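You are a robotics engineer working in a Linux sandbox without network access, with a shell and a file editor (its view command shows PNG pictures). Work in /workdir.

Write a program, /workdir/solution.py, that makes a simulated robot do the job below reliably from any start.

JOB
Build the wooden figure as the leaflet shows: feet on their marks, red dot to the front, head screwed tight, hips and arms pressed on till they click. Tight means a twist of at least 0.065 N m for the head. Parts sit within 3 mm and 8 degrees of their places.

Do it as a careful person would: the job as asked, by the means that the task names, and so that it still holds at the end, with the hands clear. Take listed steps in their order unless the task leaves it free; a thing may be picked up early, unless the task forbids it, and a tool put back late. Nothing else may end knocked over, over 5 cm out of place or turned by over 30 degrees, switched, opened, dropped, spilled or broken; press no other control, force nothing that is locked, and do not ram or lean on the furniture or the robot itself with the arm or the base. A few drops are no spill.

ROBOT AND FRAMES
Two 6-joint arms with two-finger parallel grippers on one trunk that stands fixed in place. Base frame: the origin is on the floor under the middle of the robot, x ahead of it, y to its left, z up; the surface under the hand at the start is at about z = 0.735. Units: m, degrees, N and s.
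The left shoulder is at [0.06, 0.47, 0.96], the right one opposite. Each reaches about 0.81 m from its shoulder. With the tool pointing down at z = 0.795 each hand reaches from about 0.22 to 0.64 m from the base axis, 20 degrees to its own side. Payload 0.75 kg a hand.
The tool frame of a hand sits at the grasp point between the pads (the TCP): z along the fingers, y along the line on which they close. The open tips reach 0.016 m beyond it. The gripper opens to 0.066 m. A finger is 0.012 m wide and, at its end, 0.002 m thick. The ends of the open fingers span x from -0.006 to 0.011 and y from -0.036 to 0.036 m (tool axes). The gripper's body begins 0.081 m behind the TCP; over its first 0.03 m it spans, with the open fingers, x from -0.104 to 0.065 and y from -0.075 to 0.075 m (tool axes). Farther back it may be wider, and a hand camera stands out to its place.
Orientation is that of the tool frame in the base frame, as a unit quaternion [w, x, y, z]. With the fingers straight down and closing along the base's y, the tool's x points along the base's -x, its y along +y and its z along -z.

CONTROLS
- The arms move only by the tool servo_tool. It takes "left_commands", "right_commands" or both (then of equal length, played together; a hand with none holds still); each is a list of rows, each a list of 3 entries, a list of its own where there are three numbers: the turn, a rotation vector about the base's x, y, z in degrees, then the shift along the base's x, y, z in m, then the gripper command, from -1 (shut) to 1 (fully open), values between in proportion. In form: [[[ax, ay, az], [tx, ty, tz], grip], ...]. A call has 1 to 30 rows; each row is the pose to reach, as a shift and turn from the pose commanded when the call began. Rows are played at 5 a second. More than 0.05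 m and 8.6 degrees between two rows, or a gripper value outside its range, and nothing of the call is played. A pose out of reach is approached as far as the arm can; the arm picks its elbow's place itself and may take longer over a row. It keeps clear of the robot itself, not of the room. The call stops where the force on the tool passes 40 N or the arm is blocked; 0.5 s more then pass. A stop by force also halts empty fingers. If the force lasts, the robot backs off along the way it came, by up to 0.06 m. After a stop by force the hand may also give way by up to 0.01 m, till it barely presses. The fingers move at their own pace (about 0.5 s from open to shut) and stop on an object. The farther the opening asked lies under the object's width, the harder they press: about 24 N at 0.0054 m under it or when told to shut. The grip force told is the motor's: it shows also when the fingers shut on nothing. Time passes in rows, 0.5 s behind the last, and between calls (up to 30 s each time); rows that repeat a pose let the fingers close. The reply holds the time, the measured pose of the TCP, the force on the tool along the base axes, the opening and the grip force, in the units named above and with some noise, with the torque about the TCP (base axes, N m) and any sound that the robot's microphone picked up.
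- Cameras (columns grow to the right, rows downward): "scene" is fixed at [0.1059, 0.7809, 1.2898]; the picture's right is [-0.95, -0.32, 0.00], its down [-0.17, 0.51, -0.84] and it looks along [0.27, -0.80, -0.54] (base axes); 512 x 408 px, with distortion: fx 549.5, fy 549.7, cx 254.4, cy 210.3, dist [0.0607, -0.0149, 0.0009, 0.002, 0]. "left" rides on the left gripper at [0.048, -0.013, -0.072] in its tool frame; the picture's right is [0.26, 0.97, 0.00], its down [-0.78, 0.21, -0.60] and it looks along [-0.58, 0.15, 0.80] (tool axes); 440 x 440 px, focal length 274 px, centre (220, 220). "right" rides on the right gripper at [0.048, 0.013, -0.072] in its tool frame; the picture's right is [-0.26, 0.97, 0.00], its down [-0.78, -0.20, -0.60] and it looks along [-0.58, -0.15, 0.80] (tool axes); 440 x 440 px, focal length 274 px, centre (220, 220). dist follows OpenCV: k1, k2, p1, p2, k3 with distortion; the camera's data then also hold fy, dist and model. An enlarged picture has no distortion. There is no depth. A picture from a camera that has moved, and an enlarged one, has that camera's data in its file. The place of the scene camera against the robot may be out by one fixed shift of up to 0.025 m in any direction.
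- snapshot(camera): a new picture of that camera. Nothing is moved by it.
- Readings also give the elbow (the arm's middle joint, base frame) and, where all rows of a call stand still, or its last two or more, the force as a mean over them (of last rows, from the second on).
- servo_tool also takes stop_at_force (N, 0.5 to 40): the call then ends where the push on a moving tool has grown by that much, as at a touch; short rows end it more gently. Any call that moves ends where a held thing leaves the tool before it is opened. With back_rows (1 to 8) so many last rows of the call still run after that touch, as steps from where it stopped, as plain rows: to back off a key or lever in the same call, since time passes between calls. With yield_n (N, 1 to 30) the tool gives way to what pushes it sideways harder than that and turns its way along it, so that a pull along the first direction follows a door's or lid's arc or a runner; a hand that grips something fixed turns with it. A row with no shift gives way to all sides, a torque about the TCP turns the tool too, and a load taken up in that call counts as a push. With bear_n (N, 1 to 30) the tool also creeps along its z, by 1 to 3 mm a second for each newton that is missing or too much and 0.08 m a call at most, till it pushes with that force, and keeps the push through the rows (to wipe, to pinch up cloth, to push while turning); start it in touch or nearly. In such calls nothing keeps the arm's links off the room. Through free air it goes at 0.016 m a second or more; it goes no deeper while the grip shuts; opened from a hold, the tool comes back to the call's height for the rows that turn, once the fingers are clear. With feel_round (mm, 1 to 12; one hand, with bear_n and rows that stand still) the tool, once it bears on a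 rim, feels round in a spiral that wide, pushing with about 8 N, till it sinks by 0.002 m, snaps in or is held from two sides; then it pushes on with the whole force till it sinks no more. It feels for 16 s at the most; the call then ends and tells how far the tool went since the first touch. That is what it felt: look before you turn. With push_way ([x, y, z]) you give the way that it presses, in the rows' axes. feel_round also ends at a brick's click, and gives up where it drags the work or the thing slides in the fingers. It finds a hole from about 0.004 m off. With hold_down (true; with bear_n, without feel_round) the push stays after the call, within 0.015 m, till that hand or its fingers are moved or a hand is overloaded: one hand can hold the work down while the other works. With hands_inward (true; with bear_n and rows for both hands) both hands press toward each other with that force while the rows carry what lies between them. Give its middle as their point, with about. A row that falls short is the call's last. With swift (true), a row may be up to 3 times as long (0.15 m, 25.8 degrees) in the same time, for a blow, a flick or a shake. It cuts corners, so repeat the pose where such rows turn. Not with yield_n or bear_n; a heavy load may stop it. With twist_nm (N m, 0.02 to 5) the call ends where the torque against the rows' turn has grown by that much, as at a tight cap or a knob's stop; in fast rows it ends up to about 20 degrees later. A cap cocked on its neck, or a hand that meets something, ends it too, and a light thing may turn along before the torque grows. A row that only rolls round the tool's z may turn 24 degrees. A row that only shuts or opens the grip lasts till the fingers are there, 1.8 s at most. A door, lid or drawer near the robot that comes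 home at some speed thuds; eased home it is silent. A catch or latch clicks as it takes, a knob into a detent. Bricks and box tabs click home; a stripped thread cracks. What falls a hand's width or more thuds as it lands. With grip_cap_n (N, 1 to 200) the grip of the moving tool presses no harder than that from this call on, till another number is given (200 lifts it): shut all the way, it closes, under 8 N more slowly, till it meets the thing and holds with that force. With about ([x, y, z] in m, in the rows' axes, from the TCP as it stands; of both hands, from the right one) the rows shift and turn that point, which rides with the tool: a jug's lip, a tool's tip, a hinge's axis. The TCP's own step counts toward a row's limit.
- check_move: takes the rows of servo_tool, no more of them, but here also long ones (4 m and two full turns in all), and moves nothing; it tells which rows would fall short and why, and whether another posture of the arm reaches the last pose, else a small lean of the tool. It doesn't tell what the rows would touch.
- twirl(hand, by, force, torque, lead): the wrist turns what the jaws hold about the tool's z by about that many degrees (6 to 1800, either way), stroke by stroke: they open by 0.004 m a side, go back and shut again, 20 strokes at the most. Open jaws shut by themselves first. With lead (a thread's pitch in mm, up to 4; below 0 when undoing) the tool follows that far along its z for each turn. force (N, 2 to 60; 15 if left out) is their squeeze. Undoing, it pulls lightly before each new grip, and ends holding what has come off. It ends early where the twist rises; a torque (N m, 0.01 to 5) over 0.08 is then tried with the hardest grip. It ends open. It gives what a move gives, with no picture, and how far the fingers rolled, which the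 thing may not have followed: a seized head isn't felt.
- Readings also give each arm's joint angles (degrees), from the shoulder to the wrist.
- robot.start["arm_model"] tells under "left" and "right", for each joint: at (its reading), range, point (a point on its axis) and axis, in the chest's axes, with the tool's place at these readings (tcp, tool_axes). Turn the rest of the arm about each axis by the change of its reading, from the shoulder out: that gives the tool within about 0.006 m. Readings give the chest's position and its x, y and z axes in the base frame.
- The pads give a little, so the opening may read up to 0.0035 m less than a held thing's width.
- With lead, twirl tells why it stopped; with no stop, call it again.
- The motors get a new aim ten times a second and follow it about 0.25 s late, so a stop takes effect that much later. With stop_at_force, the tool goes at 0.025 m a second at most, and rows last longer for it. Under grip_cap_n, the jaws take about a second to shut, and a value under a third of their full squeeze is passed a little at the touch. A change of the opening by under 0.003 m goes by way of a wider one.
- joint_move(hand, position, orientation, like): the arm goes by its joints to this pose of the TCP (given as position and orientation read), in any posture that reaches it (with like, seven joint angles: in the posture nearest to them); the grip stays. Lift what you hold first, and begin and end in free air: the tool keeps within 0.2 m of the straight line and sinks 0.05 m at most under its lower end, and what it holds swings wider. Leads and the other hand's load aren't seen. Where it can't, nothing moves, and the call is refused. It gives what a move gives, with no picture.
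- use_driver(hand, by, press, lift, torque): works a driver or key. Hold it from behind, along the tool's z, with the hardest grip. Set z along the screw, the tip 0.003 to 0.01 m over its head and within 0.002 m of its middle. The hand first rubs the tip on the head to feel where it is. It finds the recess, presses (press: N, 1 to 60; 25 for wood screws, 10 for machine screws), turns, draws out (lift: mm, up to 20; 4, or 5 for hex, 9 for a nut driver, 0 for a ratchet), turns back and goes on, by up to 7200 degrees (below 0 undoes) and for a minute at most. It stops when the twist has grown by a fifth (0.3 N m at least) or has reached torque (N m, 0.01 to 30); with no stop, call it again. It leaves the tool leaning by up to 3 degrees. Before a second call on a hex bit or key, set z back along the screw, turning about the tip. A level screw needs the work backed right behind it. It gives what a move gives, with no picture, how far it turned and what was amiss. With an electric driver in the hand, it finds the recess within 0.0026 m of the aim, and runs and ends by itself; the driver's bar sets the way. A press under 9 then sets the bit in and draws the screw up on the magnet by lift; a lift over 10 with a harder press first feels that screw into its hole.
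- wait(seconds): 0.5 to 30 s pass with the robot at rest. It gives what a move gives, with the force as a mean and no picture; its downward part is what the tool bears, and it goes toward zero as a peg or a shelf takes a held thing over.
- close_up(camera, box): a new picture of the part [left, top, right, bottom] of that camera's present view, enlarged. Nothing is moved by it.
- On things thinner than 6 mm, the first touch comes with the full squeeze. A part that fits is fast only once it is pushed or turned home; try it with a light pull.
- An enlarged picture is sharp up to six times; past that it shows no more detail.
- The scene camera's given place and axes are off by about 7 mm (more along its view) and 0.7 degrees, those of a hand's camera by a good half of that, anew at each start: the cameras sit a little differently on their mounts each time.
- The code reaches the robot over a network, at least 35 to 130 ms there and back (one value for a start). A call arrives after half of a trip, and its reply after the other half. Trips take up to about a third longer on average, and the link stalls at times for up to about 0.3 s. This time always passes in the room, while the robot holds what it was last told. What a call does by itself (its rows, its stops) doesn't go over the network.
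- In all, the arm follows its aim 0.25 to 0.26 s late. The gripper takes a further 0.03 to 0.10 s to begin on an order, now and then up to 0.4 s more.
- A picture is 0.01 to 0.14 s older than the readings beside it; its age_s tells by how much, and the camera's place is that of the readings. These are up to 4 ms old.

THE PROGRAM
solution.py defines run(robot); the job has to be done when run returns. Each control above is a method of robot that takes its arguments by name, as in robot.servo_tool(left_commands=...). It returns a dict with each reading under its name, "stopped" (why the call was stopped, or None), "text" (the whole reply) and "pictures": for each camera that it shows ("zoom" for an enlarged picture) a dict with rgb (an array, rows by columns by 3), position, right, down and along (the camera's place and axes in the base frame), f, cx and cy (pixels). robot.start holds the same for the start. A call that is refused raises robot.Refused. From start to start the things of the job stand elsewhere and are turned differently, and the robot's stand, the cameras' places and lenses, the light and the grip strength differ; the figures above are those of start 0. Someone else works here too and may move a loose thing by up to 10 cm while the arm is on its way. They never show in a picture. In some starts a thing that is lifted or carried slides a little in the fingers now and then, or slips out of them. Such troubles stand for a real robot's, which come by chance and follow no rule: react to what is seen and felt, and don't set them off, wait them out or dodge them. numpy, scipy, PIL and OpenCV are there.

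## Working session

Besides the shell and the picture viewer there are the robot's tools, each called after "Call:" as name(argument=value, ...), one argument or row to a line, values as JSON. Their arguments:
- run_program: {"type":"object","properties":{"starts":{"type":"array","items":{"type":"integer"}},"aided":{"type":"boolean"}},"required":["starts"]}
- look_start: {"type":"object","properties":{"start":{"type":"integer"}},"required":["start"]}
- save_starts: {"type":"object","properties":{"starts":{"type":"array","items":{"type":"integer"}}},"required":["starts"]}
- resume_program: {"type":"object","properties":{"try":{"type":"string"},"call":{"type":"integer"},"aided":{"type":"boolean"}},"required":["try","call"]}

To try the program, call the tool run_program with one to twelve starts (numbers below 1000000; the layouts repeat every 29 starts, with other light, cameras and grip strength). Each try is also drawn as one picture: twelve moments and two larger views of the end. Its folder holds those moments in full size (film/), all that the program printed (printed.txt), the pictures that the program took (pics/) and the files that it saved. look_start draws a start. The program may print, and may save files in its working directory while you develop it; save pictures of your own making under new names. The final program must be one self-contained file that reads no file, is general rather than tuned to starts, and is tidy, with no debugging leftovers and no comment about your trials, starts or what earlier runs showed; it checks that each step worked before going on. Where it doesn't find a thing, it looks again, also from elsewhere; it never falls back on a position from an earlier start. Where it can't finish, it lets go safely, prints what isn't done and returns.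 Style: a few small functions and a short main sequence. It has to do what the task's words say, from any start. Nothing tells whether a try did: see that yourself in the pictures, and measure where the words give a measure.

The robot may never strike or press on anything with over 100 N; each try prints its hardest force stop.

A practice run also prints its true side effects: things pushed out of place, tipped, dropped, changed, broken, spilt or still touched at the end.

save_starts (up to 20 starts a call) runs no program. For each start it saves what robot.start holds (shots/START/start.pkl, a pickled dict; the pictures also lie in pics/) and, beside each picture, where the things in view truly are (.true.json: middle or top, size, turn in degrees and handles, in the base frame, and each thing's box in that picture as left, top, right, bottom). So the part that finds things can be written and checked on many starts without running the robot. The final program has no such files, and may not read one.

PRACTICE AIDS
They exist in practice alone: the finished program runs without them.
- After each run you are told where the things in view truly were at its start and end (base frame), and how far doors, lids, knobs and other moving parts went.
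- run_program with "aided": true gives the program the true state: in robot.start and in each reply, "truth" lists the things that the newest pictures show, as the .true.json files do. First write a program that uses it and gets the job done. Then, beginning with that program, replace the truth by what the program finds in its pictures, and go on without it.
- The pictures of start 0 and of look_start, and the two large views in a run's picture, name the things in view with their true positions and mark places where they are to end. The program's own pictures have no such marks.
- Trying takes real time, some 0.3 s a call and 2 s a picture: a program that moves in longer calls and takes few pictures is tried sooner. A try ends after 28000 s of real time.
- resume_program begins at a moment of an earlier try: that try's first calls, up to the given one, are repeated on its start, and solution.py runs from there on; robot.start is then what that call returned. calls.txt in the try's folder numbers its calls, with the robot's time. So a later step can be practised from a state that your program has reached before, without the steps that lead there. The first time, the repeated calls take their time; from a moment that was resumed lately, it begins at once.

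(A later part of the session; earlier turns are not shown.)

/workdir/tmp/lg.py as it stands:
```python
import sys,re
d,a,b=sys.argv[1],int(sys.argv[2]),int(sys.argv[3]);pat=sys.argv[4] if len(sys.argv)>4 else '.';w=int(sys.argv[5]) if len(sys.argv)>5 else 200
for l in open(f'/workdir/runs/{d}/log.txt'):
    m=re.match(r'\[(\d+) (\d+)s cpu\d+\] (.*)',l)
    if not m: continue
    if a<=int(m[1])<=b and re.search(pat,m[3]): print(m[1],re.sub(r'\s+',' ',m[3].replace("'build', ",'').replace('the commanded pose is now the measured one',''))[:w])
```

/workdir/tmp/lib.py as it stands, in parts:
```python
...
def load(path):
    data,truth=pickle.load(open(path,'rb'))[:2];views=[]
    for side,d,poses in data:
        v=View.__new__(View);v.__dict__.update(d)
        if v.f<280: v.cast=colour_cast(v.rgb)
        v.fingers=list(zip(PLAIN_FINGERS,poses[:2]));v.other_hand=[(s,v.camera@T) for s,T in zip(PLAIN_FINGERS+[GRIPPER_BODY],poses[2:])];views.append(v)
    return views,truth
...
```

Call:
run_program(
  starts=[44,129,60,39,53,56,45,64],
  aided=true,
)

```text
start 44: the program ran to its end; ended at 1919 s after 1338 calls; force stops 1, the hardest at 40 N; side effects: none; picture: runs/032_start44/film.png
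truly, at the start (base frame, m): figure base middle [0.433, -0.027, 0.807], turned 5.0 degrees; shin with foot middle [0.54, 0.231, 0.763], turned 5.0 degrees; thigh middle [0.55, 0.104, 0.775], turned -115.0 degrees; shin with foot middle [0.613, 0.205, 0.763], turned -70.0 degrees; thigh middle [0.597, -0.019, 0.763], turned 127.0 degrees; waist ball middle [0.652, -0.183, 0.742], turned 109.0 degrees; chest piece middle [0.584, -0.223, 0.768], turned -49.0 degrees; neck middle [0.343, -0.142, 0.74], turned 156.0 degrees; hips with spine middle [0.604, 0.031, 0.786], turned -12.0 degrees; head middle [0.506, -0.246, 0.764], turned -90.0 degrees; hanging arm middle [0.454, 0.114, 0.742], turned -171.0 degrees; waving arm middle [0.427, -0.194, 0.742], turned -127.0 degrees; leg parts board middle [0.59, 0.131, 0.751], turned -88.0 degrees; trunk parts board middle [0.56, -0.187, 0.749], turned -90.0 degrees; yellow t-shirt middle [0.552, 0.369, 0.761], its own corners (two of the hem, then the upper outer ends) [[0.57, 0.361, 0.736], [0.536, 0.419, 0.736], [0.514, 0.456, 0.74], [0.619, 0.296, 0.736]], the middle of its top edge [0.552, 0.484, 0.736], 24% lying open
truly, at the end (base frame, m): figure base middle [0.372, 0.11, 0.807], turned -91.0 degrees; shin with foot middle [0.363, 0.124, 0.783], turned -94.0 degrees; thigh middle [0.372, 0.123, 0.839], turned -111.0 degrees; shin with foot middle [0.362, 0.097, 0.783], turned -86.0 degrees; thigh middle [0.372, 0.098, 0.839], turned 42.0 degrees; waist ball middle [0.372, 0.11, 0.902], turned 118.0 degrees; chest piece middle [0.372, 0.11, 0.93], turned -93.0 degrees; neck middle [0.372, 0.111, 0.957], turned -121.0 degrees; hips with spine middle [0.372, 0.11, 0.919], turned -94.0 degrees; head middle [0.372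, 0.11, 0.979], turned -19.0 degrees; hanging arm middle [0.389, 0.264, 0.742], turned -172.0 degrees; waving arm middle [0.427, -0.194, 0.742], turned -127.0 degrees; leg parts board middle [0.59, 0.131, 0.751], turned -88.0 degrees; yellow t-shirt middle [0.552, 0.369, 0.761], its own corners (two of the hem, then the upper outer ends) [[0.57, 0.361, 0.736], [0.536, 0.419, 0.736], [0.514, 0.456, 0.74], [0.619, 0.296, 0.736]], the middle of its top edge [0.552, 0.484, 0.736], 24% lying open; trunk parts board middle [0.546, -0.191, 0.749], turned -91.0 degrees
Setback: the base has been moved
Setback: there is no free path for the left hand
Setback: the fingers did not get hold of the thigh
Setback: there is no way to bring the waist to the figure
Setback: the fingers did not get hold of the waist
Setback: the chest is not on the figure as it should be
Setback: the head is not on the figure as it should be
CAPPED

start 129: the program ran to its end; ended at 1106 s after 802 calls; force stops 0; side effects: none; picture: runs/032_start129/film.png
truly, at the start (base frame, m): figure base middle [0.542, 0.074, 0.807], turned 174.0 degrees; shin with foot middle [0.494, 0.222, 0.775], turned -26.0 degrees; thigh middle [0.349, 0.199, 0.763], turned 72.0 degrees; shin with foot middle [0.357, 0.153, 0.763], turned 176.0 degrees; thigh middle [0.538, 0.196, 0.775], turned -42.0 degrees; waist ball middle [0.662, 0.206, 0.742], turned 38.0 degrees; chest piece middle [0.412, 0.073, 0.756], turned 137.0 degrees; neck middle [0.376, -0.13, 0.74], turned 126.0 degrees; hips with spine middle [0.6, -0.054, 0.798], turned 27.0 degrees; head middle [0.529, -0.149, 0.764], turned -94.0 degrees; hanging arm middle [0.436, 0.216, 0.742], turned -173.0 degrees; waving arm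 middle [0.397, -0.044, 0.742], turned -126.0 degrees; leg parts board middle [0.56, 0.235, 0.751], turned -90.0 degrees; yellow t-shirt middle [0.552, 0.469, 0.761], its own corners (two of the hem, then the upper outer ends) [[0.57, 0.461, 0.736], [0.536, 0.52, 0.736], [0.514, 0.556, 0.74], [0.618, 0.396, 0.736]], the middle of its top edge [0.552, 0.584, 0.736], 24% lying open; trunk parts board middle [0.568, -0.101, 0.749], turned -94.0 degrees
truly, at the end (base frame, m): figure base middle [0.371, 0.078, 0.807], turned -95.0 degrees; shin with foot middle [0.362, 0.091, 0.783], turned -93.0 degrees; thigh middle [0.371, 0.091, 0.839], turned -26.0 degrees; shin with foot middle [0.361, 0.066, 0.783], turned -96.0 degrees; thigh middle [0.369, 0.065, 0.839], turned -115.0 degrees; waist ball middle [0.37, 0.078, 0.902], turned -42.0 degrees; chest piece middle [0.371, 0.077, 0.93], turned -99.0 degrees; neck middle [0.371, 0.078, 0.957], turned 61.0 degrees; hips with spine middle [0.371, 0.078, 0.919], turned 84.0 degrees; head middle [0.371, 0.078, 0.979], turned -158.0 degrees; hanging arm middle [0.377, 0.125, 0.899], turned -95.0 degrees; waving arm middle [0.362, 0.007, 0.965], turned -94.0 degrees; yellow t-shirt middle [0.552, 0.469, 0.761], its own corners (two of the hem, then the upper outer ends) [[0.57, 0.461, 0.736], [0.536, 0.52, 0.736], [0.514, 0.556, 0.74], [0.618, 0.396, 0.736]], the middle of its top edge [0.552, 0.584, 0.736], 24% lying open
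The figure is built.

start 60: the program ran to its end; ended at 1287 s after 901 calls; force stops 0; side effects: none; picture: runs/032_start60/film.png
truly, at the start (base frame, m): figure base middle [0.422, 0.091, 0.807], turned -88.0 degrees; shin with foot middle [0.443, 0.265, 0.775], turned -104.0 degrees; thigh middle [0.52, 0.129, 0.763], turned -163.0 degrees; shin with foot middle [0.53, 0.047, 0.763], turned 118.0 degrees; thigh middle [0.452, 0.34, 0.763], turned -113.0 degrees; waist ball middle [0.24, -0.083, 0.742], turned -110.0 degrees; chest piece middle [0.329, -0.172, 0.756], turned 11.0 degrees; neck middle [0.323, 0.157, 0.74], turned 47.0 degrees; hips with spine middle [0.514, -0.023, 0.798], turned 9.0 degrees; head middle [0.438, -0.148, 0.764], turned -28.0 degrees; hanging arm middle [0.293, 0.25, 0.742], turned -159.0 degrees; waving arm middle [0.324, -0.081, 0.742], turned -113.0 degrees; trunk parts board middle [0.475, -0.082, 0.749], turned -93.0 degrees; leg parts board middle [0.449, 0.232, 0.751], turned -81.0 degrees; leaflet middle [0.673, 0.032, 0.868], turned -90.0 degrees
truly, at the end (base frame, m): figure base middle [0.327, 0.061, 0.807], turned -88.0 degrees; shin with foot middle [0.318, 0.073, 0.783], turned -86.0 degrees; thigh middle [0.328, 0.047, 0.839], turned 160.0 degrees; shin with foot middle [0.319, 0.047, 0.783], turned -85.0 degrees; thigh middle [0.327, 0.074, 0.839], turned 101.0 degrees; waist ball middle [0.328, 0.061, 0.902], turned -86.0 degrees; chest piece middle [0.328, 0.061, 0.93], turned -89.0 degrees; neck middle [0.328, 0.06, 0.957], turned -46.0 degrees; hips with spine middle [0.327, 0.061, 0.919], turned 91.0 degrees; head middle [0.327, 0.061, 0.979], turned -12.0 degrees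; hanging arm middle [0.326, 0.108, 0.899], turned -86.0 degrees; waving arm middle [0.329, -0.01, 0.965], turned -90.0 degrees; yellow t-shirt middle [0.452, 0.469, 0.761], its own corners (two of the hem, then the upper outer ends) [[0.47, 0.461, 0.736], [0.436, 0.519, 0.736], [0.414, 0.556, 0.74], [0.519, 0.396, 0.736]], the middle of its top edge [0.452, 0.584, 0.736], 24% lying open; leg parts board middle [0.449, 0.232, 0.751], turned -81.0 degrees
Setback: the head is not where it was
The figure is built.

start 39: the program ran to its end; ended at 1056 s after 759 calls; force stops 0; side effects: none; picture: runs/032_start39/film.png
truly, at the start (base frame, m): figure base middle [0.276, 0.129, 0.807], turned -177.0 degrees; shin with foot middle [0.509, 0.275, 0.763], turned 85.0 degrees; thigh middle [0.477, 0.314, 0.763], turned 134.0 degrees; shin with foot middle [0.4, 0.241, 0.775], turned -11.0 degrees; thigh middle [0.324, 0.364, 0.763], turned 83.0 degrees; waist ball middle [0.397, -0.138, 0.742], turned 82.0 degrees; chest piece middle [0.453, 0.136, 0.756], turned -12.0 degrees; neck middle [0.382, 0.059, 0.74], turned 143.0 degrees; hips with spine middle [0.455, -0.109, 0.798], turned -150.0 degrees; head middle [0.382, -0.061, 0.764], turned -25.0 degrees; hanging arm middle [0.25, 0.284, 0.742], turned -122.0 degrees; waving arm middle [0.259, -0.009, 0.742], turned -151.0 degrees; leg parts board middle [0.395, 0.287, 0.751], turned -90.0 degrees; trunk parts board middle [0.41, -0.037, 0.749], turned -90.0 degrees; yellow t-shirt middle [0.402, 0.519, 0.761], its own corners (two of the hem, then the upper outer ends) [[0.42, 0.511, 0.736], [0.386, 0.57, 0.736], [0.364, 0.606, 0.74], [0.469, 0.446, 0.736]], the middle of its top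 edge [0.402, 0.634, 0.736], 24% lying open; leaflet middle [0.639, 0.095, 0.868], turned -90.0 degrees
truly, at the end (base frame, m): figure base middle [0.28, 0.132, 0.807], turned -89.0 degrees; shin with foot middle [0.27, 0.144, 0.783], turned -87.0 degrees; thigh middle [0.28, 0.118, 0.839], turned 115.0 degrees; shin with foot middle [0.272, 0.118, 0.783], turned -87.0 degrees; thigh middle [0.279, 0.145, 0.839], turned -140.0 degrees; waist ball middle [0.28, 0.132, 0.902], turned 60.0 degrees; chest piece middle [0.28, 0.132, 0.93], turned -90.0 degrees; neck middle [0.279, 0.132, 0.957], turned 87.0 degrees; hips with spine middle [0.28, 0.132, 0.919], turned -90.0 degrees; head middle [0.28, 0.132, 0.979], turned 78.0 degrees; hanging arm middle [0.28, 0.179, 0.899], turned -90.0 degrees; waving arm middle [0.28, 0.061, 0.965], turned -88.0 degrees; leg parts board middle [0.395, 0.287, 0.751], turned -90.0 degrees; yellow t-shirt middle [0.402, 0.519, 0.761], its own corners (two of the hem, then the upper outer ends) [[0.42, 0.511, 0.736], [0.386, 0.57, 0.736], [0.364, 0.606, 0.74], [0.469, 0.446, 0.736]], the middle of its top edge [0.402, 0.634, 0.736], 24% lying open
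The figure is built.

start 53: the program ran to its end; ended at 1041 s after 778 calls; force stops 0; side effects: none; picture: runs/032_start53/film.png
truly, at the start (base frame, m): figure base middle [0.31, -0.02, 0.807], turned -174.0 degrees; shin with foot middle [0.468, 0.031, 0.763], turned 12.0 degrees; thigh middle [0.489, -0.064, 0.763], turned 93.0 degrees; shin with foot middle [0.413, 0.029, 0.763], turned -74.0 degrees; thigh middle [0.442, 0.238, 0.763], turned -14.0 degrees; waist ball middle [0.539, 0.029, 0.742], turned -117.0 degrees; chest piece middle [0.547, -0.198, 0.756], turned -100.0 degrees; neck middle [0.44, -0.047, 0.74], turned 177.0 degrees; hips with spine middle [0.449, -0.207, 0.798], turned -99.0 degrees; head middle [0.424, -0.236, 0.764], turned -90.0 degrees; hanging arm middle [0.347, 0.148, 0.742], turned 176.0 degrees; waving arm middle [0.31, -0.158, 0.742], turned -123.0 degrees; trunk parts board middle [0.46, -0.186, 0.749], turned -90.0 degrees; leg parts board middle [0.46, 0.135, 0.751], turned -90.0 degrees; leaflet middle [0.694, -0.059, 0.868], turned -92.0 degrees
truly, at the end (base frame, m): figure base middle [0.312, -0.037, 0.807], turned -91.0 degrees; shin with foot middle [0.303, -0.05, 0.783], turned -92.0 degrees; thigh middle [0.311, -0.05, 0.839], turned 86.0 degrees; shin with foot middle [0.303, -0.025, 0.783], turned -88.0 degrees; thigh middle [0.313, -0.024, 0.839], turned 26.0 degrees; waist ball middle [0.312, -0.038, 0.902], turned -161.0 degrees; chest piece middle [0.312, -0.037, 0.93], turned -90.0 degrees; neck middle [0.312, -0.037, 0.957], turned 156.0 degrees; hips with spine middle [0.312, -0.037, 0.919], turned -91.0 degrees; head middle [0.312, -0.037, 0.979], turned -20.0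 degrees; hanging arm middle [0.312, 0.011, 0.899], turned -89.0 degrees; waving arm middle [0.313, -0.108, 0.965], turned -89.0 degrees; yellow t-shirt middle [0.452, 0.369, 0.761], its own corners (two of the hem, then the upper outer ends) [[0.47, 0.361, 0.736], [0.436, 0.42, 0.736], [0.414, 0.456, 0.74], [0.518, 0.296, 0.736]], the middle of its top edge [0.452, 0.484, 0.736], 24% lying open; trunk parts board middle [0.458, -0.187, 0.749], turned -90.0 degrees
The figure is built.

start 56: the program ran to its end; ended at 1153 s after 810 calls; force stops 0; side effects: none; picture: runs/032_start56/film.png
truly, at the start (base frame, m): figure base middle [0.473, 0.089, 0.807], turned -178.0 degrees; shin with foot middle [0.51, 0.333, 0.763], turned 123.0 degrees; thigh middle [0.258, 0.192, 0.763], turned 91.0 degrees; shin with foot middle [0.3, 0.062, 0.763], turned 37.0 degrees; thigh middle [0.574, 0.307, 0.763], turned -2.0 degrees; waist ball middle [0.251, -0.117, 0.742], turned 66.0 degrees; chest piece middle [0.527, -0.048, 0.768], turned 58.0 degrees; neck middle [0.463, -0.129, 0.752], turned -49.0 degrees; hips with spine middle [0.527, -0.144, 0.798], turned -117.0 degrees; head middle [0.411, -0.123, 0.764], turned -87.0 degrees; hanging arm middle [0.322, 0.18, 0.742], turned 174.0 degrees; waving arm middle [0.329, -0.075, 0.742], turned -125.0 degrees; trunk parts board middle [0.46, -0.087, 0.749], turned -90.0 degrees; leg parts board middle [0.46, 0.235, 0.751], turned -90.0 degrees; yellow t-shirt middle [0.452, 0.469, 0.761], its own corners (two of the hem, then the upper outer ends) [[0.47, 0.461, 0.736], [0.436, 0.519, 0.736], [0.414, 0.556, 0.74], [0.519, 0.396, 0.736]], the middle of its top edge [0.452, 0.584, 0.736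], 24% lying open
truly, at the end (base frame, m): figure base middle [0.314, 0.055, 0.807], turned -91.0 degrees; shin with foot middle [0.305, 0.067, 0.783], turned -89.0 degrees; thigh middle [0.315, 0.068, 0.839], turned -47.0 degrees; shin with foot middle [0.305, 0.042, 0.783], turned -88.0 degrees; thigh middle [0.314, 0.042, 0.839], turned -67.0 degrees; waist ball middle [0.314, 0.055, 0.902], turned -10.0 degrees; chest piece middle [0.314, 0.055, 0.93], turned -89.0 degrees; neck middle [0.314, 0.055, 0.957], turned 10.0 degrees; hips with spine middle [0.314, 0.055, 0.919], turned -89.0 degrees; head middle [0.314, 0.055, 0.979], turned -28.0 degrees; hanging arm middle [0.314, 0.102, 0.899], turned -92.0 degrees; waving arm middle [0.314, -0.016, 0.965], turned -91.0 degrees; yellow t-shirt middle [0.452, 0.469, 0.761], its own corners (two of the hem, then the upper outer ends) [[0.47, 0.461, 0.736], [0.436, 0.519, 0.736], [0.414, 0.556, 0.74], [0.519, 0.396, 0.736]], the middle of its top edge [0.452, 0.584, 0.736], 24% lying open; leg parts board middle [0.46, 0.235, 0.751], turned -90.0 degrees
The figure is built.

start 45: the program ran to its end; ended at 1273 s after 909 calls; force stops 0; side effects: none; picture: runs/032_start45/film.png
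truly, at the start (base frame, m): figure base middle [0.433, 0.138, 0.807], turned -95.0 degrees; shin with foot middle [0.552, 0.18, 0.763], turned -132.0 degrees; thigh middle [0.643, 0.339, 0.763], turned 121.0 degrees; shin with foot middle [0.296, 0.137, 0.763], turned 158.0 degrees; thigh middle [0.596, 0.07, 0.763], turned -63.0 degrees; waist ball middle [0.302, 0.042, 0.742], turned 94.0 degrees; chest piece middle [0.552, -0.002, 0.768], turned 107.0 degrees; neck middle [0.543, 0.114, 0.74], turned 142.0 degrees; hips with spine middle [0.562, -0.101, 0.798], turned -91.0 degrees; head middle [0.507, -0.105, 0.764], turned -86.0 degrees; hanging arm middle [0.378, 0.291, 0.742], turned -173.0 degrees; waving arm middle [0.344, -0.045, 0.742], turned -129.0 degrees; leg parts board middle [0.51, 0.285, 0.751], turned -90.0 degrees; yellow t-shirt middle [0.502, 0.519, 0.761], its own corners (two of the hem, then the upper outer ends) [[0.52, 0.511, 0.736], [0.486, 0.57, 0.736], [0.464, 0.606, 0.74], [0.568, 0.446, 0.736]], the middle of its top edge [0.502, 0.634, 0.736], 24% lying open; trunk parts board middle [0.54, -0.053, 0.749], turned -86.0 degrees; leaflet middle [0.743, 0.087, 0.868], turned -88.0 degrees
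truly, at the end (base frame, m): figure base middle [0.376, 0.082, 0.807], turned -90.0 degrees; shin with foot middle [0.367, 0.069, 0.783], turned -91.0 degrees; thigh middle [0.375, 0.095, 0.839], turned 82.0 degrees; shin with foot middle [0.367, 0.095, 0.783], turned -89.0 degrees; thigh middle [0.376, 0.069, 0.839], turned -114.0 degrees; waist ball middle [0.376, 0.083, 0.902], turned 14.0 degrees; chest piece middle [0.376, 0.082, 0.93], turned -88.0 degrees; neck middle [0.377, 0.082, 0.957], turned 52.0 degrees; hips with spine middle [0.376, 0.082, 0.919], turned -88.0 degrees; head middle [0.376, 0.082, 0.979], turned -35.0 degrees; hanging arm middle [0.376, 0.13, 0.899], turned -92.0 degrees; waving arm middle [0.378, 0.011, 0.965], turned -90.0 degrees; leg parts board middle [0.51, 0.285, 0.751], turned -90.0 degrees; yellow t-shirt middle [0.502, 0.519, 0.761], its own corners (two of the hem, then the upper outer ends) [[0.52, 0.511, 0.736], [0.486, 0.57, 0.736], [0.464, 0.606, 0.74], [0.568, 0.446, 0.736]], the middle of its top edge [0.502, 0.634, 0.736], 24% lying open
Setback: the chest is not where it was
The figure is built.

start 64: the program ran to its end; ended at 1465 s after 1030 calls; force stops 0; side effects: none; picture: runs/032_start64/film.png
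truly, at the start (base frame, m): figure base middle [0.385, 0.085, 0.807], turned -90.0 degrees; shin with foot middle [0.266, 0.081, 0.763], turned 19.0 degrees; thigh middle [0.513, 0.043, 0.763], turned -20.0 degrees; shin with foot middle [0.406, 0.163, 0.754], turned -2.0 degrees; thigh middle [0.242, 0.144, 0.763], turned -151.0 degrees; waist ball middle [0.48, -0.136, 0.754], turned -100.0 degrees; chest piece middle [0.527, 0.108, 0.756], turned -162.0 degrees; neck middle [0.569, -0.066, 0.74], turned -91.0 degrees; hips with spine middle [0.304, -0.17, 0.786], turned 166.0 degrees; head middle [0.369, -0.155, 0.752], turned 9.0 degrees; hanging arm middle [0.319, 0.24, 0.742], turned 175.0 degrees; waving arm middle [0.323, -0.077, 0.742], turned -140.0 degrees; trunk parts board middle [0.468, -0.088, 0.749], turned -93.0 degrees; leg parts board middle [0.46, 0.26, 0.751], turned -87.0 degrees; leaflet middle [0.689, 0.045, 0.868], turned -90.0 degrees; yellow t-shirt middle [0.452, 0.469, 0.761], its own corners (two of the hem, then the upper outer ends) [[0.47, 0.461, 0.736], [0.436, 0.519, 0.736], [0.414, 0.556, 0.74], [0.519, 0.396, 0.736]], the middle of its top edge [0.452, 0.584, 0.736], 24% lying open
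truly, at the end (base frame, m): figure base middle [0.351, 0.057, 0.807], turned -90.0 degrees; shin with foot middle [0.342, 0.07, 0.783], turned -91.0 degrees; thigh middle [0.351, 0.043, 0.839], turned -68.0 degrees; shin with foot middle [0.342, 0.043, 0.783], turned -89.0 degrees; thigh middle [0.351, 0.07, 0.839], turned -22.0 degrees; waist ball middle [0.352, 0.056, 0.902], turned -58.0 degrees; chest piece middle [0.352, 0.057, 0.93], turned -94.0 degrees; neck middle [0.352, 0.057, 0.957], turned -50.0 degrees; hips with spine middle [0.351, 0.057, 0.919], turned 90.0 degrees; head middle [0.351, 0.057, 0.979], turned 4.0 degrees; hanging arm middle [0.354, 0.104, 0.899], turned -90.0 degrees; waving arm middle [0.349, -0.014, 0.965], turned -90.0 degrees; yellow t-shirt middle [0.452, 0.469, 0.761], its own corners (two of the hem, then the upper outer ends) [[0.47, 0.461, 0.736], [0.436, 0.519, 0.736], [0.414, 0.556, 0.74], [0.519, 0.396, 0.736]], the middle of its top edge [0.452, 0.584, 0.736], 24% lying open; leg parts board middle [0.46, 0.26, 0.751], turned -87.0 degrees
Setback: the shin does not rest as it was put down
Setback: the shin is not in the fingers as it should be
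The figure is built.
```

```bash
cd /workdir; for s in 44 129 60 39 53 56 45 64; do echo == $s; python3 tmp/lg.py 032_start$s 0 999 'fit_arms' 200 | tail -1; done; python3 tmp/lg.py 032_start44 0 120 'fit_arms|TROUB' 200 | cut -c1-150; python3 - <<'EOF'
import pickle,glob,numpy as np
np.set_printoptions(precision=1,suppress=True,linewidth=200)
for p in sorted(glob.glob('runs/03[02]_start*/ck_00*_survey.pkl')):
    s=pickle.load(open(p,'rb'));print(p[5:17],*[np.degrees(h['offsets']) for h in s['hands']])
EOF
```

```text
== 44
74 fit_arms left [2 1 2 2 1 3 3 4 7 5 5 3 3 3 2 2 3] [446.94 -18.72] ([0.433, -0.027, 0.807], 5.0, 0)
== 129
46 fit_arms left [1 1 1 1 1 1 1 1 1 1 1 0 1 1 1 0 1 1] [545.05 73.78] ([0.542, 0.074, 0.807], 174.0, 0)
== 60
46 fit_arms left [1 1 1 1 1 1 1 1 1 1 1 1 1 1 0 1 1 1] [422.38 93.36] ([0.422, 0.091, 0.807], -88.0, 0)
== 39
46 fit_arms left [1 1 1 1 1 1 1 1 1 1 1 1 1 1 1 1 2 1] [278.24 128.91] ([0.276, 0.129, 0.807], -177.0, 0)
== 53
44 fit_arms left [1 1 2 1 1 1 1 1 1 1 1 0 1 2 1 2 1 1] [308.28 -22.27] ([0.31, -0.02, 0.807], -174.0, 0)
== 56
46 fit_arms left [1 1 1 1 1 0 0 0 1 1 1 1 1 1 0 1 1 1] [470.34 94.44] ([0.473, 0.089, 0.807], -178.0, 0)
== 45
45 fit_arms left [3 1 1 1 1 1 1 1 1 1 1 1 1 1 1 1 1 1] [435.18 138.1 ] ([0.433, 0.138, 0.807], -95.0, 0)
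== 64
44 fit_arms left [1 1 0 1 0 1 1 1 1 1 1 0 1 0 0 1 1 1] [389.99 84.58] ([0.385, 0.085, 0.807], -90.0, 0)
7 fit_arms left [0] [437.05 -24.44] ([0.433, -0.027, 0.807], 5.0, 0)
10 fit_arms left [0 0] [429.68 -31.72] ([0.433, -0.027, 0.807], 5.0, 0)
12 fit_arms left [0 0 1] [430.2 -33.01] ([0.433, -0.027, 0.807], 5.0, 0)
14 fit_arms left [0 1 1 1] [429.66 -31.92] ([0.433, -0.027, 0.807], 5.0, 0)
16 fit_arms left [0 1 1 1 1] [429.67 -32.08] ([0.433, -0.027, 0.807], 5.0, 0)
18 fit_arms left [0 1 1 1 1 1] [429.18 -31.94] ([0.433, -0.027, 0.807], 5.0, 0)
20 fit_arms left [0 1 1 1 1 1 1] [428.6 -32.03] ([0.433, -0.027, 0.807], 5.0, 0)
22 fit_arms left [0 1 1 1 1 1 1 0] [428.55 -31.92] ([0.433, -0.027, 0.807], 5.0, 0)
25 fit_arms right [ 2 2 2 2 2 3 2 3 20] [428.81 -33.7 ] ([0.433, -0.027, 0.807], 5.0, 0)
25 fit_arms left [0 1 1 1 1 1 1 0] [428.55 -31.92] ([0.433, -0.027, 0.807], 5.0, 0)
27 fit_arms right [ 1 2 2 1 2 2 1 2 13] [429.26 -30.26] ([0.433, -0.027, 0.807], 5.0, 0)
27 fit_arms left [0 1 1 1 1 1 1 0] [428.55 -31.92] ([0.433, -0.027, 0.807], 5.0, 0)
27 TROUBLE the base has been moved ['keep_trying', 'calibrate'] TRUE base[0.433, -0.027] y5.0 
34 fit_arms left [0] [431.73 -30.83] ([0.433, -0.027, 0.807], 5.0, 0)
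37 fit_arms left [1 0] [433.54 -30.35] ([0.433, -0.027, 0.807], 5.0, 0)
39 fit_arms left [1 1 1] [434.59 -36.88] ([0.433, -0.027, 0.807], 5.0, 0)
41 fit_arms left [1 2 2 2] [432.57 -32.9 ] ([0.433, -0.027, 0.807], 5.0, 0)
43 fit_arms left [1 2 2 2 1] [432.34 -33.27] ([0.433, -0.027, 0.807], 5.0, 0)
45 fit_arms left [2 1 2 2 1 3] [432.51 -32.64] ([0.433, -0.027, 0.807], 5.0, 0)
47 fit_arms left [2 1 2 2 1 3 2] [432.73 -31.98] ([0.433, -0.027, 0.807], 5.0, 0)
49 fit_arms left [2 1 2 2 1 2 2 3] [430.93 -32.14] ([0.433, -0.027, 0.807], 5.0, 0)
52 fit_arms right [ 2 1 3 3 2 5 4 5 17] [431.93 -32.86] ([0.433, -0.027, 0.807], 5.0, 0)
52 fit_arms left [2 1 2 2 1 2 2 3] [430.93 -32.14] ([0.433, -0.027, 0.807], 5.0, 0)
54 fit_arms right [2 1 2 3 1 3 3 3 4] [440.32 -24.53] ([0.433, -0.027, 0.807], 5.0, 0)
56 fit_arms right [2 1 2 2 1 2 2 3 1 1] [445.38 -19.9 ] ([0.433, -0.027, 0.807], 5.0, 0)
58 fit_arms right [2 1 2 2 1 2 3 3 2 2 2] [445.58 -19.58] ([0.433, -0.027, 0.807], 5.0, 0)
60 fit_arms right [2 1 2 2 1 2 2 3 2 1 1 2] [446.84 -17.6 ] ([0.433, -0.027, 0.807], 5.0, 0)
62 fit_arms right [2 1 2 2 1 2 2 3 2 1 1 2 2] [446.67 -18.05] ([0.433, -0.027, 0.807], 5.0, 0)
64 fit_arms right [2 1 2 3 1 3 3 4 6 4 5 3 2 3] [448.06 -18.44] ([0.433, -0.027, 0.807], 5.0, 0)
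69 fit_arms left [2 1 2 2 1 3 3 4 6 4 4 2 2 3 2] [447.7 -18.22] ([0.433, -0.027, 0.807], 5.0, 0)
72 fit_arms left [2 1 2 2 1 2 2 3 2 2 2 2 1 2 2 1] [446.92 -18.15] ([0.433, -0.027, 0.807], 5.0, 0)
74 fit_arms left [2 1 2 2 1 3 3 4 7 5 5 3 3 3 2 2 3] [446.94 -18.72] ([0.433, -0.027, 0.807], 5.0, 0)
030_start100 [ 0.9 -0.1  0.  -2.4 -0.3 -0.9] [ 0.6 -0.1  0.1 -1.1 -1.2 -2.4]
030_start108 [ 0.8 -0.2 -0.1 -3.7 -2.2 -1.5] [-1.3 -0.2  0.   1.6  0.9  1.7]
030_start129 [ 1.  -0.2  0.2 -2.3 -0.5 -0.6] [ 0.5  0.  -0.1 -1.1 -1.2 -2.4]
030_start137 [ 0.7 -0.1 -0.  -3.7 -2.3 -1.8] [-1.3 -0.1 -0.2  1.6  1.   1.6]
030_start44/ [ 1.5 -0.3  0.1 -1.4  0.4  2.6] [-3.1 -0.6 -0.4 10.1 -1.4 -1.9]
030_start47/ [-1.6  0.   0.1  3.9 -1.7 -1.7] [ 0.2  0.2  0.4 -2.7  0.4 -5.3]
030_start54/ [-0.3  0.3  0.1  1.1  1.4  0. ] [ 0.9  0.3  0.2 -2.9  1.1  0.2]
030_start62/ [-1.5  0.1 -0.2  4.1 -1.9  2.2] [ 0.8  0.1 -0.2 -2.3 -1.6  0.1]
032_start129 [ 0.9 -0.2  0.2 -2.3 -0.6 -0.7] [ 0.5 -0.1  0.1 -1.1 -1.2 -2.3]
032_start39/ [ 1.3  0.   0.2 -3.4 -0.5  1. ] [-0.4 -0.2 -0.5  1.6  0.1  2.8]
032_start44/ [ 2.  -0.4  0.2 -1.3  0.2  2.4] [-3.3 -1.  -0.2 10.1 -1.8 -2.7]
032_start45/ [ 0.6 -0.1  0.1 -1.5 -0.5 -0.2] [ 0.9  0.   0.1 -2.3 -1.5 -2. ]
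032_start53/ [-1.4  0.3 -0.3  1.7 -1.2  0.4] [-1.   0.1 -0.3  0.9  2.9  0. ]
032_start56/ [ 0.1  0.2 -0.   1.3  1.8  2.5] [-0.5 -0.1  0.1  2.8 -0.6 -0.8]
032_start60/ [-0.8  0.1  0.4  3.  -0.7 -1.1] [-0.3 -0.1 -0.3  1.7  0.   1.2]
032_start64/ [-0.1  0.   0.   0.  -1.7 -1.3] [-0.5 -0.  -0.2  1.  -0.7  4.9]
```

```bash
cd /workdir && python3 tmp/lg.py 032_start44 120 1400 'best_of|TROUBLE|grasp|refind|adopt|check|servo_tool' 190 | cut -c1-190
```

```text
188 adopt spots 11 missing [] odd []
188 best_of hanging arm left score 4.36 at [0.47 0.13 0.74] lean 12->12 goal [0.39 0.23 0.74]
195 refind hanging arm 0.63 [-0.02 0. 0.2 0.88 -1.75 0.16]
198 refind hanging arm 0.72 [-0.02 0. 0.45 0.36 0.92 0.06]
204 grasp hanging arm width 10.6/12.0 hold err [ 0.29 0.07 -0.11 1.01 0. 0.98] skew 0
215 refind hanging arm 0.69 [-0.01 -0.01 -0.95 0.88 -0.63 -0.01]
215 best_of base left score 1.78 at [ 0.45 -0.02 0.81] lean 50->50 goal [0.38 0.11 0.76]
219 refind base 0.88 [ 0.29 0.15 -0.03 2.03 0.95 0.59]
222 refind base 0.89 [ 0.16 0.33 0.13 -0.09 0.52 0.33]
228 grasp base width 3.4/3.6 hold err [-0.17 -0.24 -0.1 -2.44 0. -0.41] skew 0
231  servo_tool {} stopped in row 14 (left hand): the force on the tool passed its limit at 40 N (the readings are from after the stop); stopped in row 14 (left hand): the force on the tool 
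243 refind base 0.76 [ 0.2 -0.35 -5.24 4.11 2.99 -0. ]
243 best_of none of 0
243 best_of shin left score 4.60 at [0.55 0.24 0.76] lean 20->20 goal [0.39 0.12 0.76]
250 refind shin 0.69 [ 0.08 -0.06 0.65 -2.07 5.11 -0.1 ]
253 refind shin 0.73 [ 0.11 -0.01 -0.08 -0.27 0.03 -0.27]
256 grasp shin width 15.1/17.1 hold err [ 0.12 0.19 0.17 0.66 0. -0.66] skew 0
291 check OK shin miss [-0.06 0.17 -1.07 0.17 0.57 -0.13] TRUE base[0.377, 0.112] y-91.0 shi(14,9,28 y-3 t0)
291 best_of shin left score 4.11 at [0.62 0.22 0.76] lean 30->30 goal [0.39 0.11 0.76]
299 refind shin 0.74 [ 0.02 -0.24 0.57 2.16 0.58 -0.19]
302 refind shin 0.77 [-0. -0.06 0.12 0.4 -0.48 -0.13]
305 grasp shin width 16.1/17.1 hold err [0.33 0.29 0.15 1.61 0. 0.13] skew 0
345 check OFF shin miss [-0.92 -0.96 -3.9 0.37 -0.68 -0.34] TRUE base[0.373, 0.115] y-94.0 shi(13,10,28 y-2 t0) shi(-12,9,28 y-12 t0)
345 best_of shin left score 4.53 at [0.37 0.11 0.78] lean 11->10 goal [0.38 0.11 0.76]
353 refind shin 0.41 [ 0.06 0.02 -1.46 -3.51 5.56 0.07]
355 refind shin 0.27 [ 0.07 -0. -1.61 -0.48 -1.29 -0.11]
359 grasp shin width 15.8/17.1 hold err [-0.24 -0.22 -0.16 -0.45 0. 0.08] skew 0
362 TROUBLE there is no free path for the left hand ['carry_out', 'put_on', 'engage', 'travel'] TRUE base[0.372, 0.114] y-94.0 shi(13,9,28 y-2 t0) shi(-14,8,58 y2 t0)
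449 adopt spots 3 missing [] odd ['shin 0 vs shin with foot 5']
449 best_of shin left score 4.52 at [0.37 0.11 0.78] lean 10->10 goal [0.38 0.11 0.76]
454 refind shin 0.56 [ 0.06 -0. -2.38 -2.68 -1.14 -0.08]
457 refind shin 0.63 [-0.03 0.03 -1.91 -0.04 -0.68 0.01]
463 grasp shin width 16.1/17.1 hold err [ 0.2 -0.05 0.1 -0.04 0. -1.84] skew 0
477 check OK shin miss [-0.35 1.54 0.25 -0.05 0.12 -0.65] TRUE base[0.371, 0.113] y-94.0 shi(13,9,28 y-2 t0) shi(-14,8,28 y6 t0)
479 check OK shin miss [-0.39 -1.93 -0.91 0.02 -0.07 0.54] TRUE base[0.371, 0.113] y-94.0 shi(13,9,28 y-2 t0) shi(-14,8,28 y6 t0)
479 best_of thigh left score 4.59 at [0.56 0.12 0.78] lean 20->20 goal [0.38 0.14 0.81]
486 refind thigh 0.73 [-0.02 -0.05 -0.02 3.07 1.48 0.01]
488 refind thigh 0.83 [ 0.07 0.01 0.43 0. -0.2 -0.2 ]
492 grasp thigh width 18.2/21.3 hold err [-0.12 0.12 0.28 1.05 0. -0.34] skew 0
524 check OK thigh miss [-0.28 0. -0. 0.24 0.13 -0.14] TRUE base[0.371, 0.113] y-94.0 shi(13,9,28 y-2 t0) thi(14,-0,84 y-18 t0) shi(-13,8,28 y6 t0)
524 best_of thigh right score 3.23 at [ 0.61 -0.01 0.76] lean 50->50 goal [0.38 0.11 0.81]
530 refind thigh 0.44 [-0. -0.01 0.29 11.98 -3.81 0.35]
532 refind thigh 0.44 [-0.03 -0.03 0.01 0.13 0.4 0.15]
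538 TROUBLE the fingers did not get hold of the thigh ['carry_out', 'fetch', 'pick', 'grasp'] TRUE base[0.371, 0.113] y-94.0 shi(13,9,28 y-2 t0) thi(14,-0,84 y-18 t0) shi(-13,8,28 y6 t0)
613 adopt spots 3 missing [] odd ['thigh 84 vs thigh 0']
613 best_of thigh right score 3.39 at [ 0.59 -0.03 0.75] lean -36->50 goal [0.38 0.11 0.81]
620 refind thigh 0.62 [ 0.02 -0.02 -0.05 -1.43 2.42 -0.17]
623 refind thigh 0.72 [ 0.01 -0.01 0.08 0.93 0.72 -0.21]
629 grasp thigh width 20.4/21.3 hold err [-0.43 -0.46 -0.17 -4.62 0. 2.07] skew 0
659 check OK thigh miss [-0.75 0.25 -0. -0.09 0.18 0.27] TRUE base[0.373, 0.115] y-93.0 shi(14,10,28 y-3 t0) thi(13,1,84 y-19 t0) shi(-13,9,28 y5 t0) thi(-12,0,84 y133 t0)
659 best_of hips left score 3.21 at [0.61 0.04 0.79] lean 51->50 goal [0.38 0.13 0.87]
667 refind hips 0.5 [ 0.12 -0.04 0.36 5.45 2.13 0.31]
670 refind hips 0.61 [ 0.15 -0.01 -0.2 0.94 0.29 0.26]
673 grasp hips width 3.8/4.9 hold err [ 0.28 0.22 0.09 0.94 0. -0.72] skew 0
709  servo_tool {} None heard: snap
714 check OK hips miss [ 0.6 1.35 0.05 -0.95 -0.15 -0.99] TRUE base[0.372, 0.115] y-94.0 shi(13,9,28 y-2 t0) thi(13,-0,84 y-18 t0) shi(-14,8,28 y6 t0) thi(-12,-1,84 y134 t0) hip(0,0,164 y-2 
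714 best_of none of 0
714 best_of none of 0
714 best_of none of 0
714 best_of none of 0
714 TROUBLE there is no way to bring the waist to the figure ['keep_trying', 'carry_out', 'fetch'] TRUE base[0.372, 0.115] y-94.0 shi(13,9,28 y-2 t0) thi(13,-0,84 y-18 t0) shi(-14,8,28 y6 t0
812 adopt spots 5 missing [] odd ['waist 72 vs waist ball 0']
812 best_of none of 0
812 best_of none of 0
812 best_of none of 0
812 best_of none of 0
812 best_of chest right score 3.85 at [ 0.6 -0.21 0.77] lean 20->20 goal [ 0.4 -0.06 0.73]
816 refind chest 0.43 [ 0. -0.06 0.17 0.75 -7.37 0.59]
819 refind chest 0.67 [ 0.01 -0.05 -0.21 -0.53 0.1 0.63]
824 grasp chest width 25.2/29.2 hold err [-0.47 -0.02 0.12 0.19 0. -0.16] skew 0
835 refind chest 0.74 [-0.08 -0.03 -1.62 1.77 0.5 -0.47]
835 best_of waist right score 2.32 at [ 0.66 -0.18 0.75] lean 33->-40 goal [0.38 0.12 0.9 ]
839 refind waist 0.41 [ 0. -0. 0.09 4.1 -0.06 0.11]
841 refind waist 0.34 [-0. 0. 0.17 -0.03 -0.49 -0.14]
847 TROUBLE the fingers did not get hold of the waist ['carry_out', 'fetch', 'pick', 'grasp'] TRUE base[0.372, 0.115] y-94.0 shi(13,9,28 y-2 t0) thi(13,-0,84 y-18 t0) shi(-14,8,28 y6 t0) thi
941 adopt spots 4 missing [] odd ['waist 3 vs waist ball 0', 'head 4 vs head 0']
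941 best_of waist right score 3.38 at [ 0.65 -0.19 0.75] lean 43->40 goal [0.38 0.12 0.9 ]
947 refind waist 0.59 [-0.02 -0.02 -0.33 10.09 -9.23 1.12]
950 refind waist 0.54 [-0.02 0. -0. 0.34 -0.36 0.33]
956 grasp waist width 21.8/24.0 hold err [-0.27 0.39 -0.17 4.27 0. -0.8 ] skew 0
1023 check OK waist miss [-0.19 -1.42 -0.01 0.11 -0.24 0.51] TRUE base[0.373, 0.115] y-94.0 shi(13,10,28 y-2 t0) thi(13,1,84 y-18 t0) shi(-14,9,28 y6 t0) thi(-12,0,84 y134 t0) wai(0,0,147 y-
1023 best_of chest left score 3.65 at [ 0.4 -0.06 0.76] lean 20->20 goal [0.38 0.13 0.91]
1028 refind chest 0.71 [ 0.01 0.01 0.1 5.08 -5.45 0.24]
1031 refind chest 0.65 [ 0.05 -0.02 -0.49 -0.08 -0.29 -0.36]
1034 grasp chest width 26.4/29.2 hold err [ 0.22 0.54 0.14 2.1 0. -0.37] skew 0
1070 TROUBLE the chest is not on the figure as it should be ['keep_trying', 'carry_out', 'check'] TRUE base[0.373, 0.115] y-93.0 shi(14,10,28 y-3 t0) thi(14,1,84 y-20 t0) shi(-13,9,28 y5 t0)
1141 adopt spots 2 missing [] odd ['head 4 vs head 0', 'chest 0 vs thigh 2']
1141 best_of chest left score 4.56 at [0.38 0.12 0.93] lean 20->20 goal [0.38 0.12 0.91]
1148 refind chest 0.8 [-0. -0.03 -0.17 0.76 -2.32 -0.19]
1151 refind chest 0.76 [-0.01 -0.04 -0.13 0.22 -0.1 -0.16]
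1157 grasp chest width 26.2/29.2 hold err [ 0.19 -0.03 0. 0.69 0. -0.1 ] skew 0
1175 check OK chest miss [-0.36 -0.02 -0.63 -0.69 0.07 -1.25] TRUE base[0.373, 0.115] y-93.0 shi(14,10,28 y-3 t0) thi(13,1,84 y-20 t0) shi(-13,9,28 y5 t0) thi(-12,0,84 y133 t0) wai(0,0,147 y
1175 best_of neck left score 2.93 at [ 0.36 -0.14 0.74] lean 30->30 goal [0.38 0.12 0.95]
1182 refind neck 0.98 [-0.02 0.01 -0.04 4.42 -1.36 0.19]
1185 refind neck 0.98 [-0.01 -0. 0.07 0.09 -0.28 -0.05]
1191 grasp neck width 12.5/14.0 hold err [-0.1 0.32 0.15 3.3 0. 1.4 ] skew 0
1223 check OK neck miss [-0.39 -0.61 -0. 0.75 0.27 0.35] TRUE base[0.373, 0.115] y-93.0 shi(14,10,28 y-3 t0) thi(13,1,84 y-20 t0) shi(-13,9,28 y5 t0) thi(-12,0,84 y133 t0) wai(0,0,147 y-152 
1223 best_of none of 0
1223 best_of none of 0
1223 best_of head right score 3.83 at [ 0.5 -0.24 0.77] lean 16->20 goal [ 0.38 -0.02 0.73]
1228 refind head 0.39 [ 0. -0.01 -0.03 1.36 -0.95 -0.13]
1230 refind head 0.33 [-0. 0.01 0.09 -0.29 0.15 -0.02]
1234 grasp head width 24.0/25.7 hold err [-0.2 -0.29 0.11 -0.23 0. -0.77] skew 0
1242 refind head 0.49 [ 0.01 0.01 -0.02 3.3 0.66 -0.02]
1242 best_of head left score 3.80 at [ 0.39 -0.02 0.75] lean 0->0 goal [0.38 0.13 0.96]
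1247 refind head 0.72 [-0. 0.01 0.13 -0.31 -0.64 -0.18]
1250 refind head 0.57 [ 0. 0. -0.11 0.02 -0.04 -0.14]
1256 grasp head width 22.1/25.7 hold err [ 0.09 -0.05 -0.02 -0.95 0. -3.44] skew 0
1324  servo_tool {'twist_nm': 0.125} stopped in row 7 (left hand): the torque grew by the amount asked; stopped in row 7 (left hand): the torque grew by the amount asked; 
1330  servo_tool {'twist_nm': 0.125} stopped in row 3 (left hand): the torque grew by the amount asked; stopped in row 3 (left hand): the torque grew by the amount asked; 
1338 TROUBLE the head is not on the figure as it should be ['keep_trying', 'carry_out', 'check'] TRUE base[0.372, 0.11] y-91.0 shi(14,9,28 y-3 t0) thi(13,0,84 y-20 t0) shi(-13,10,28 y5 t0) t
```

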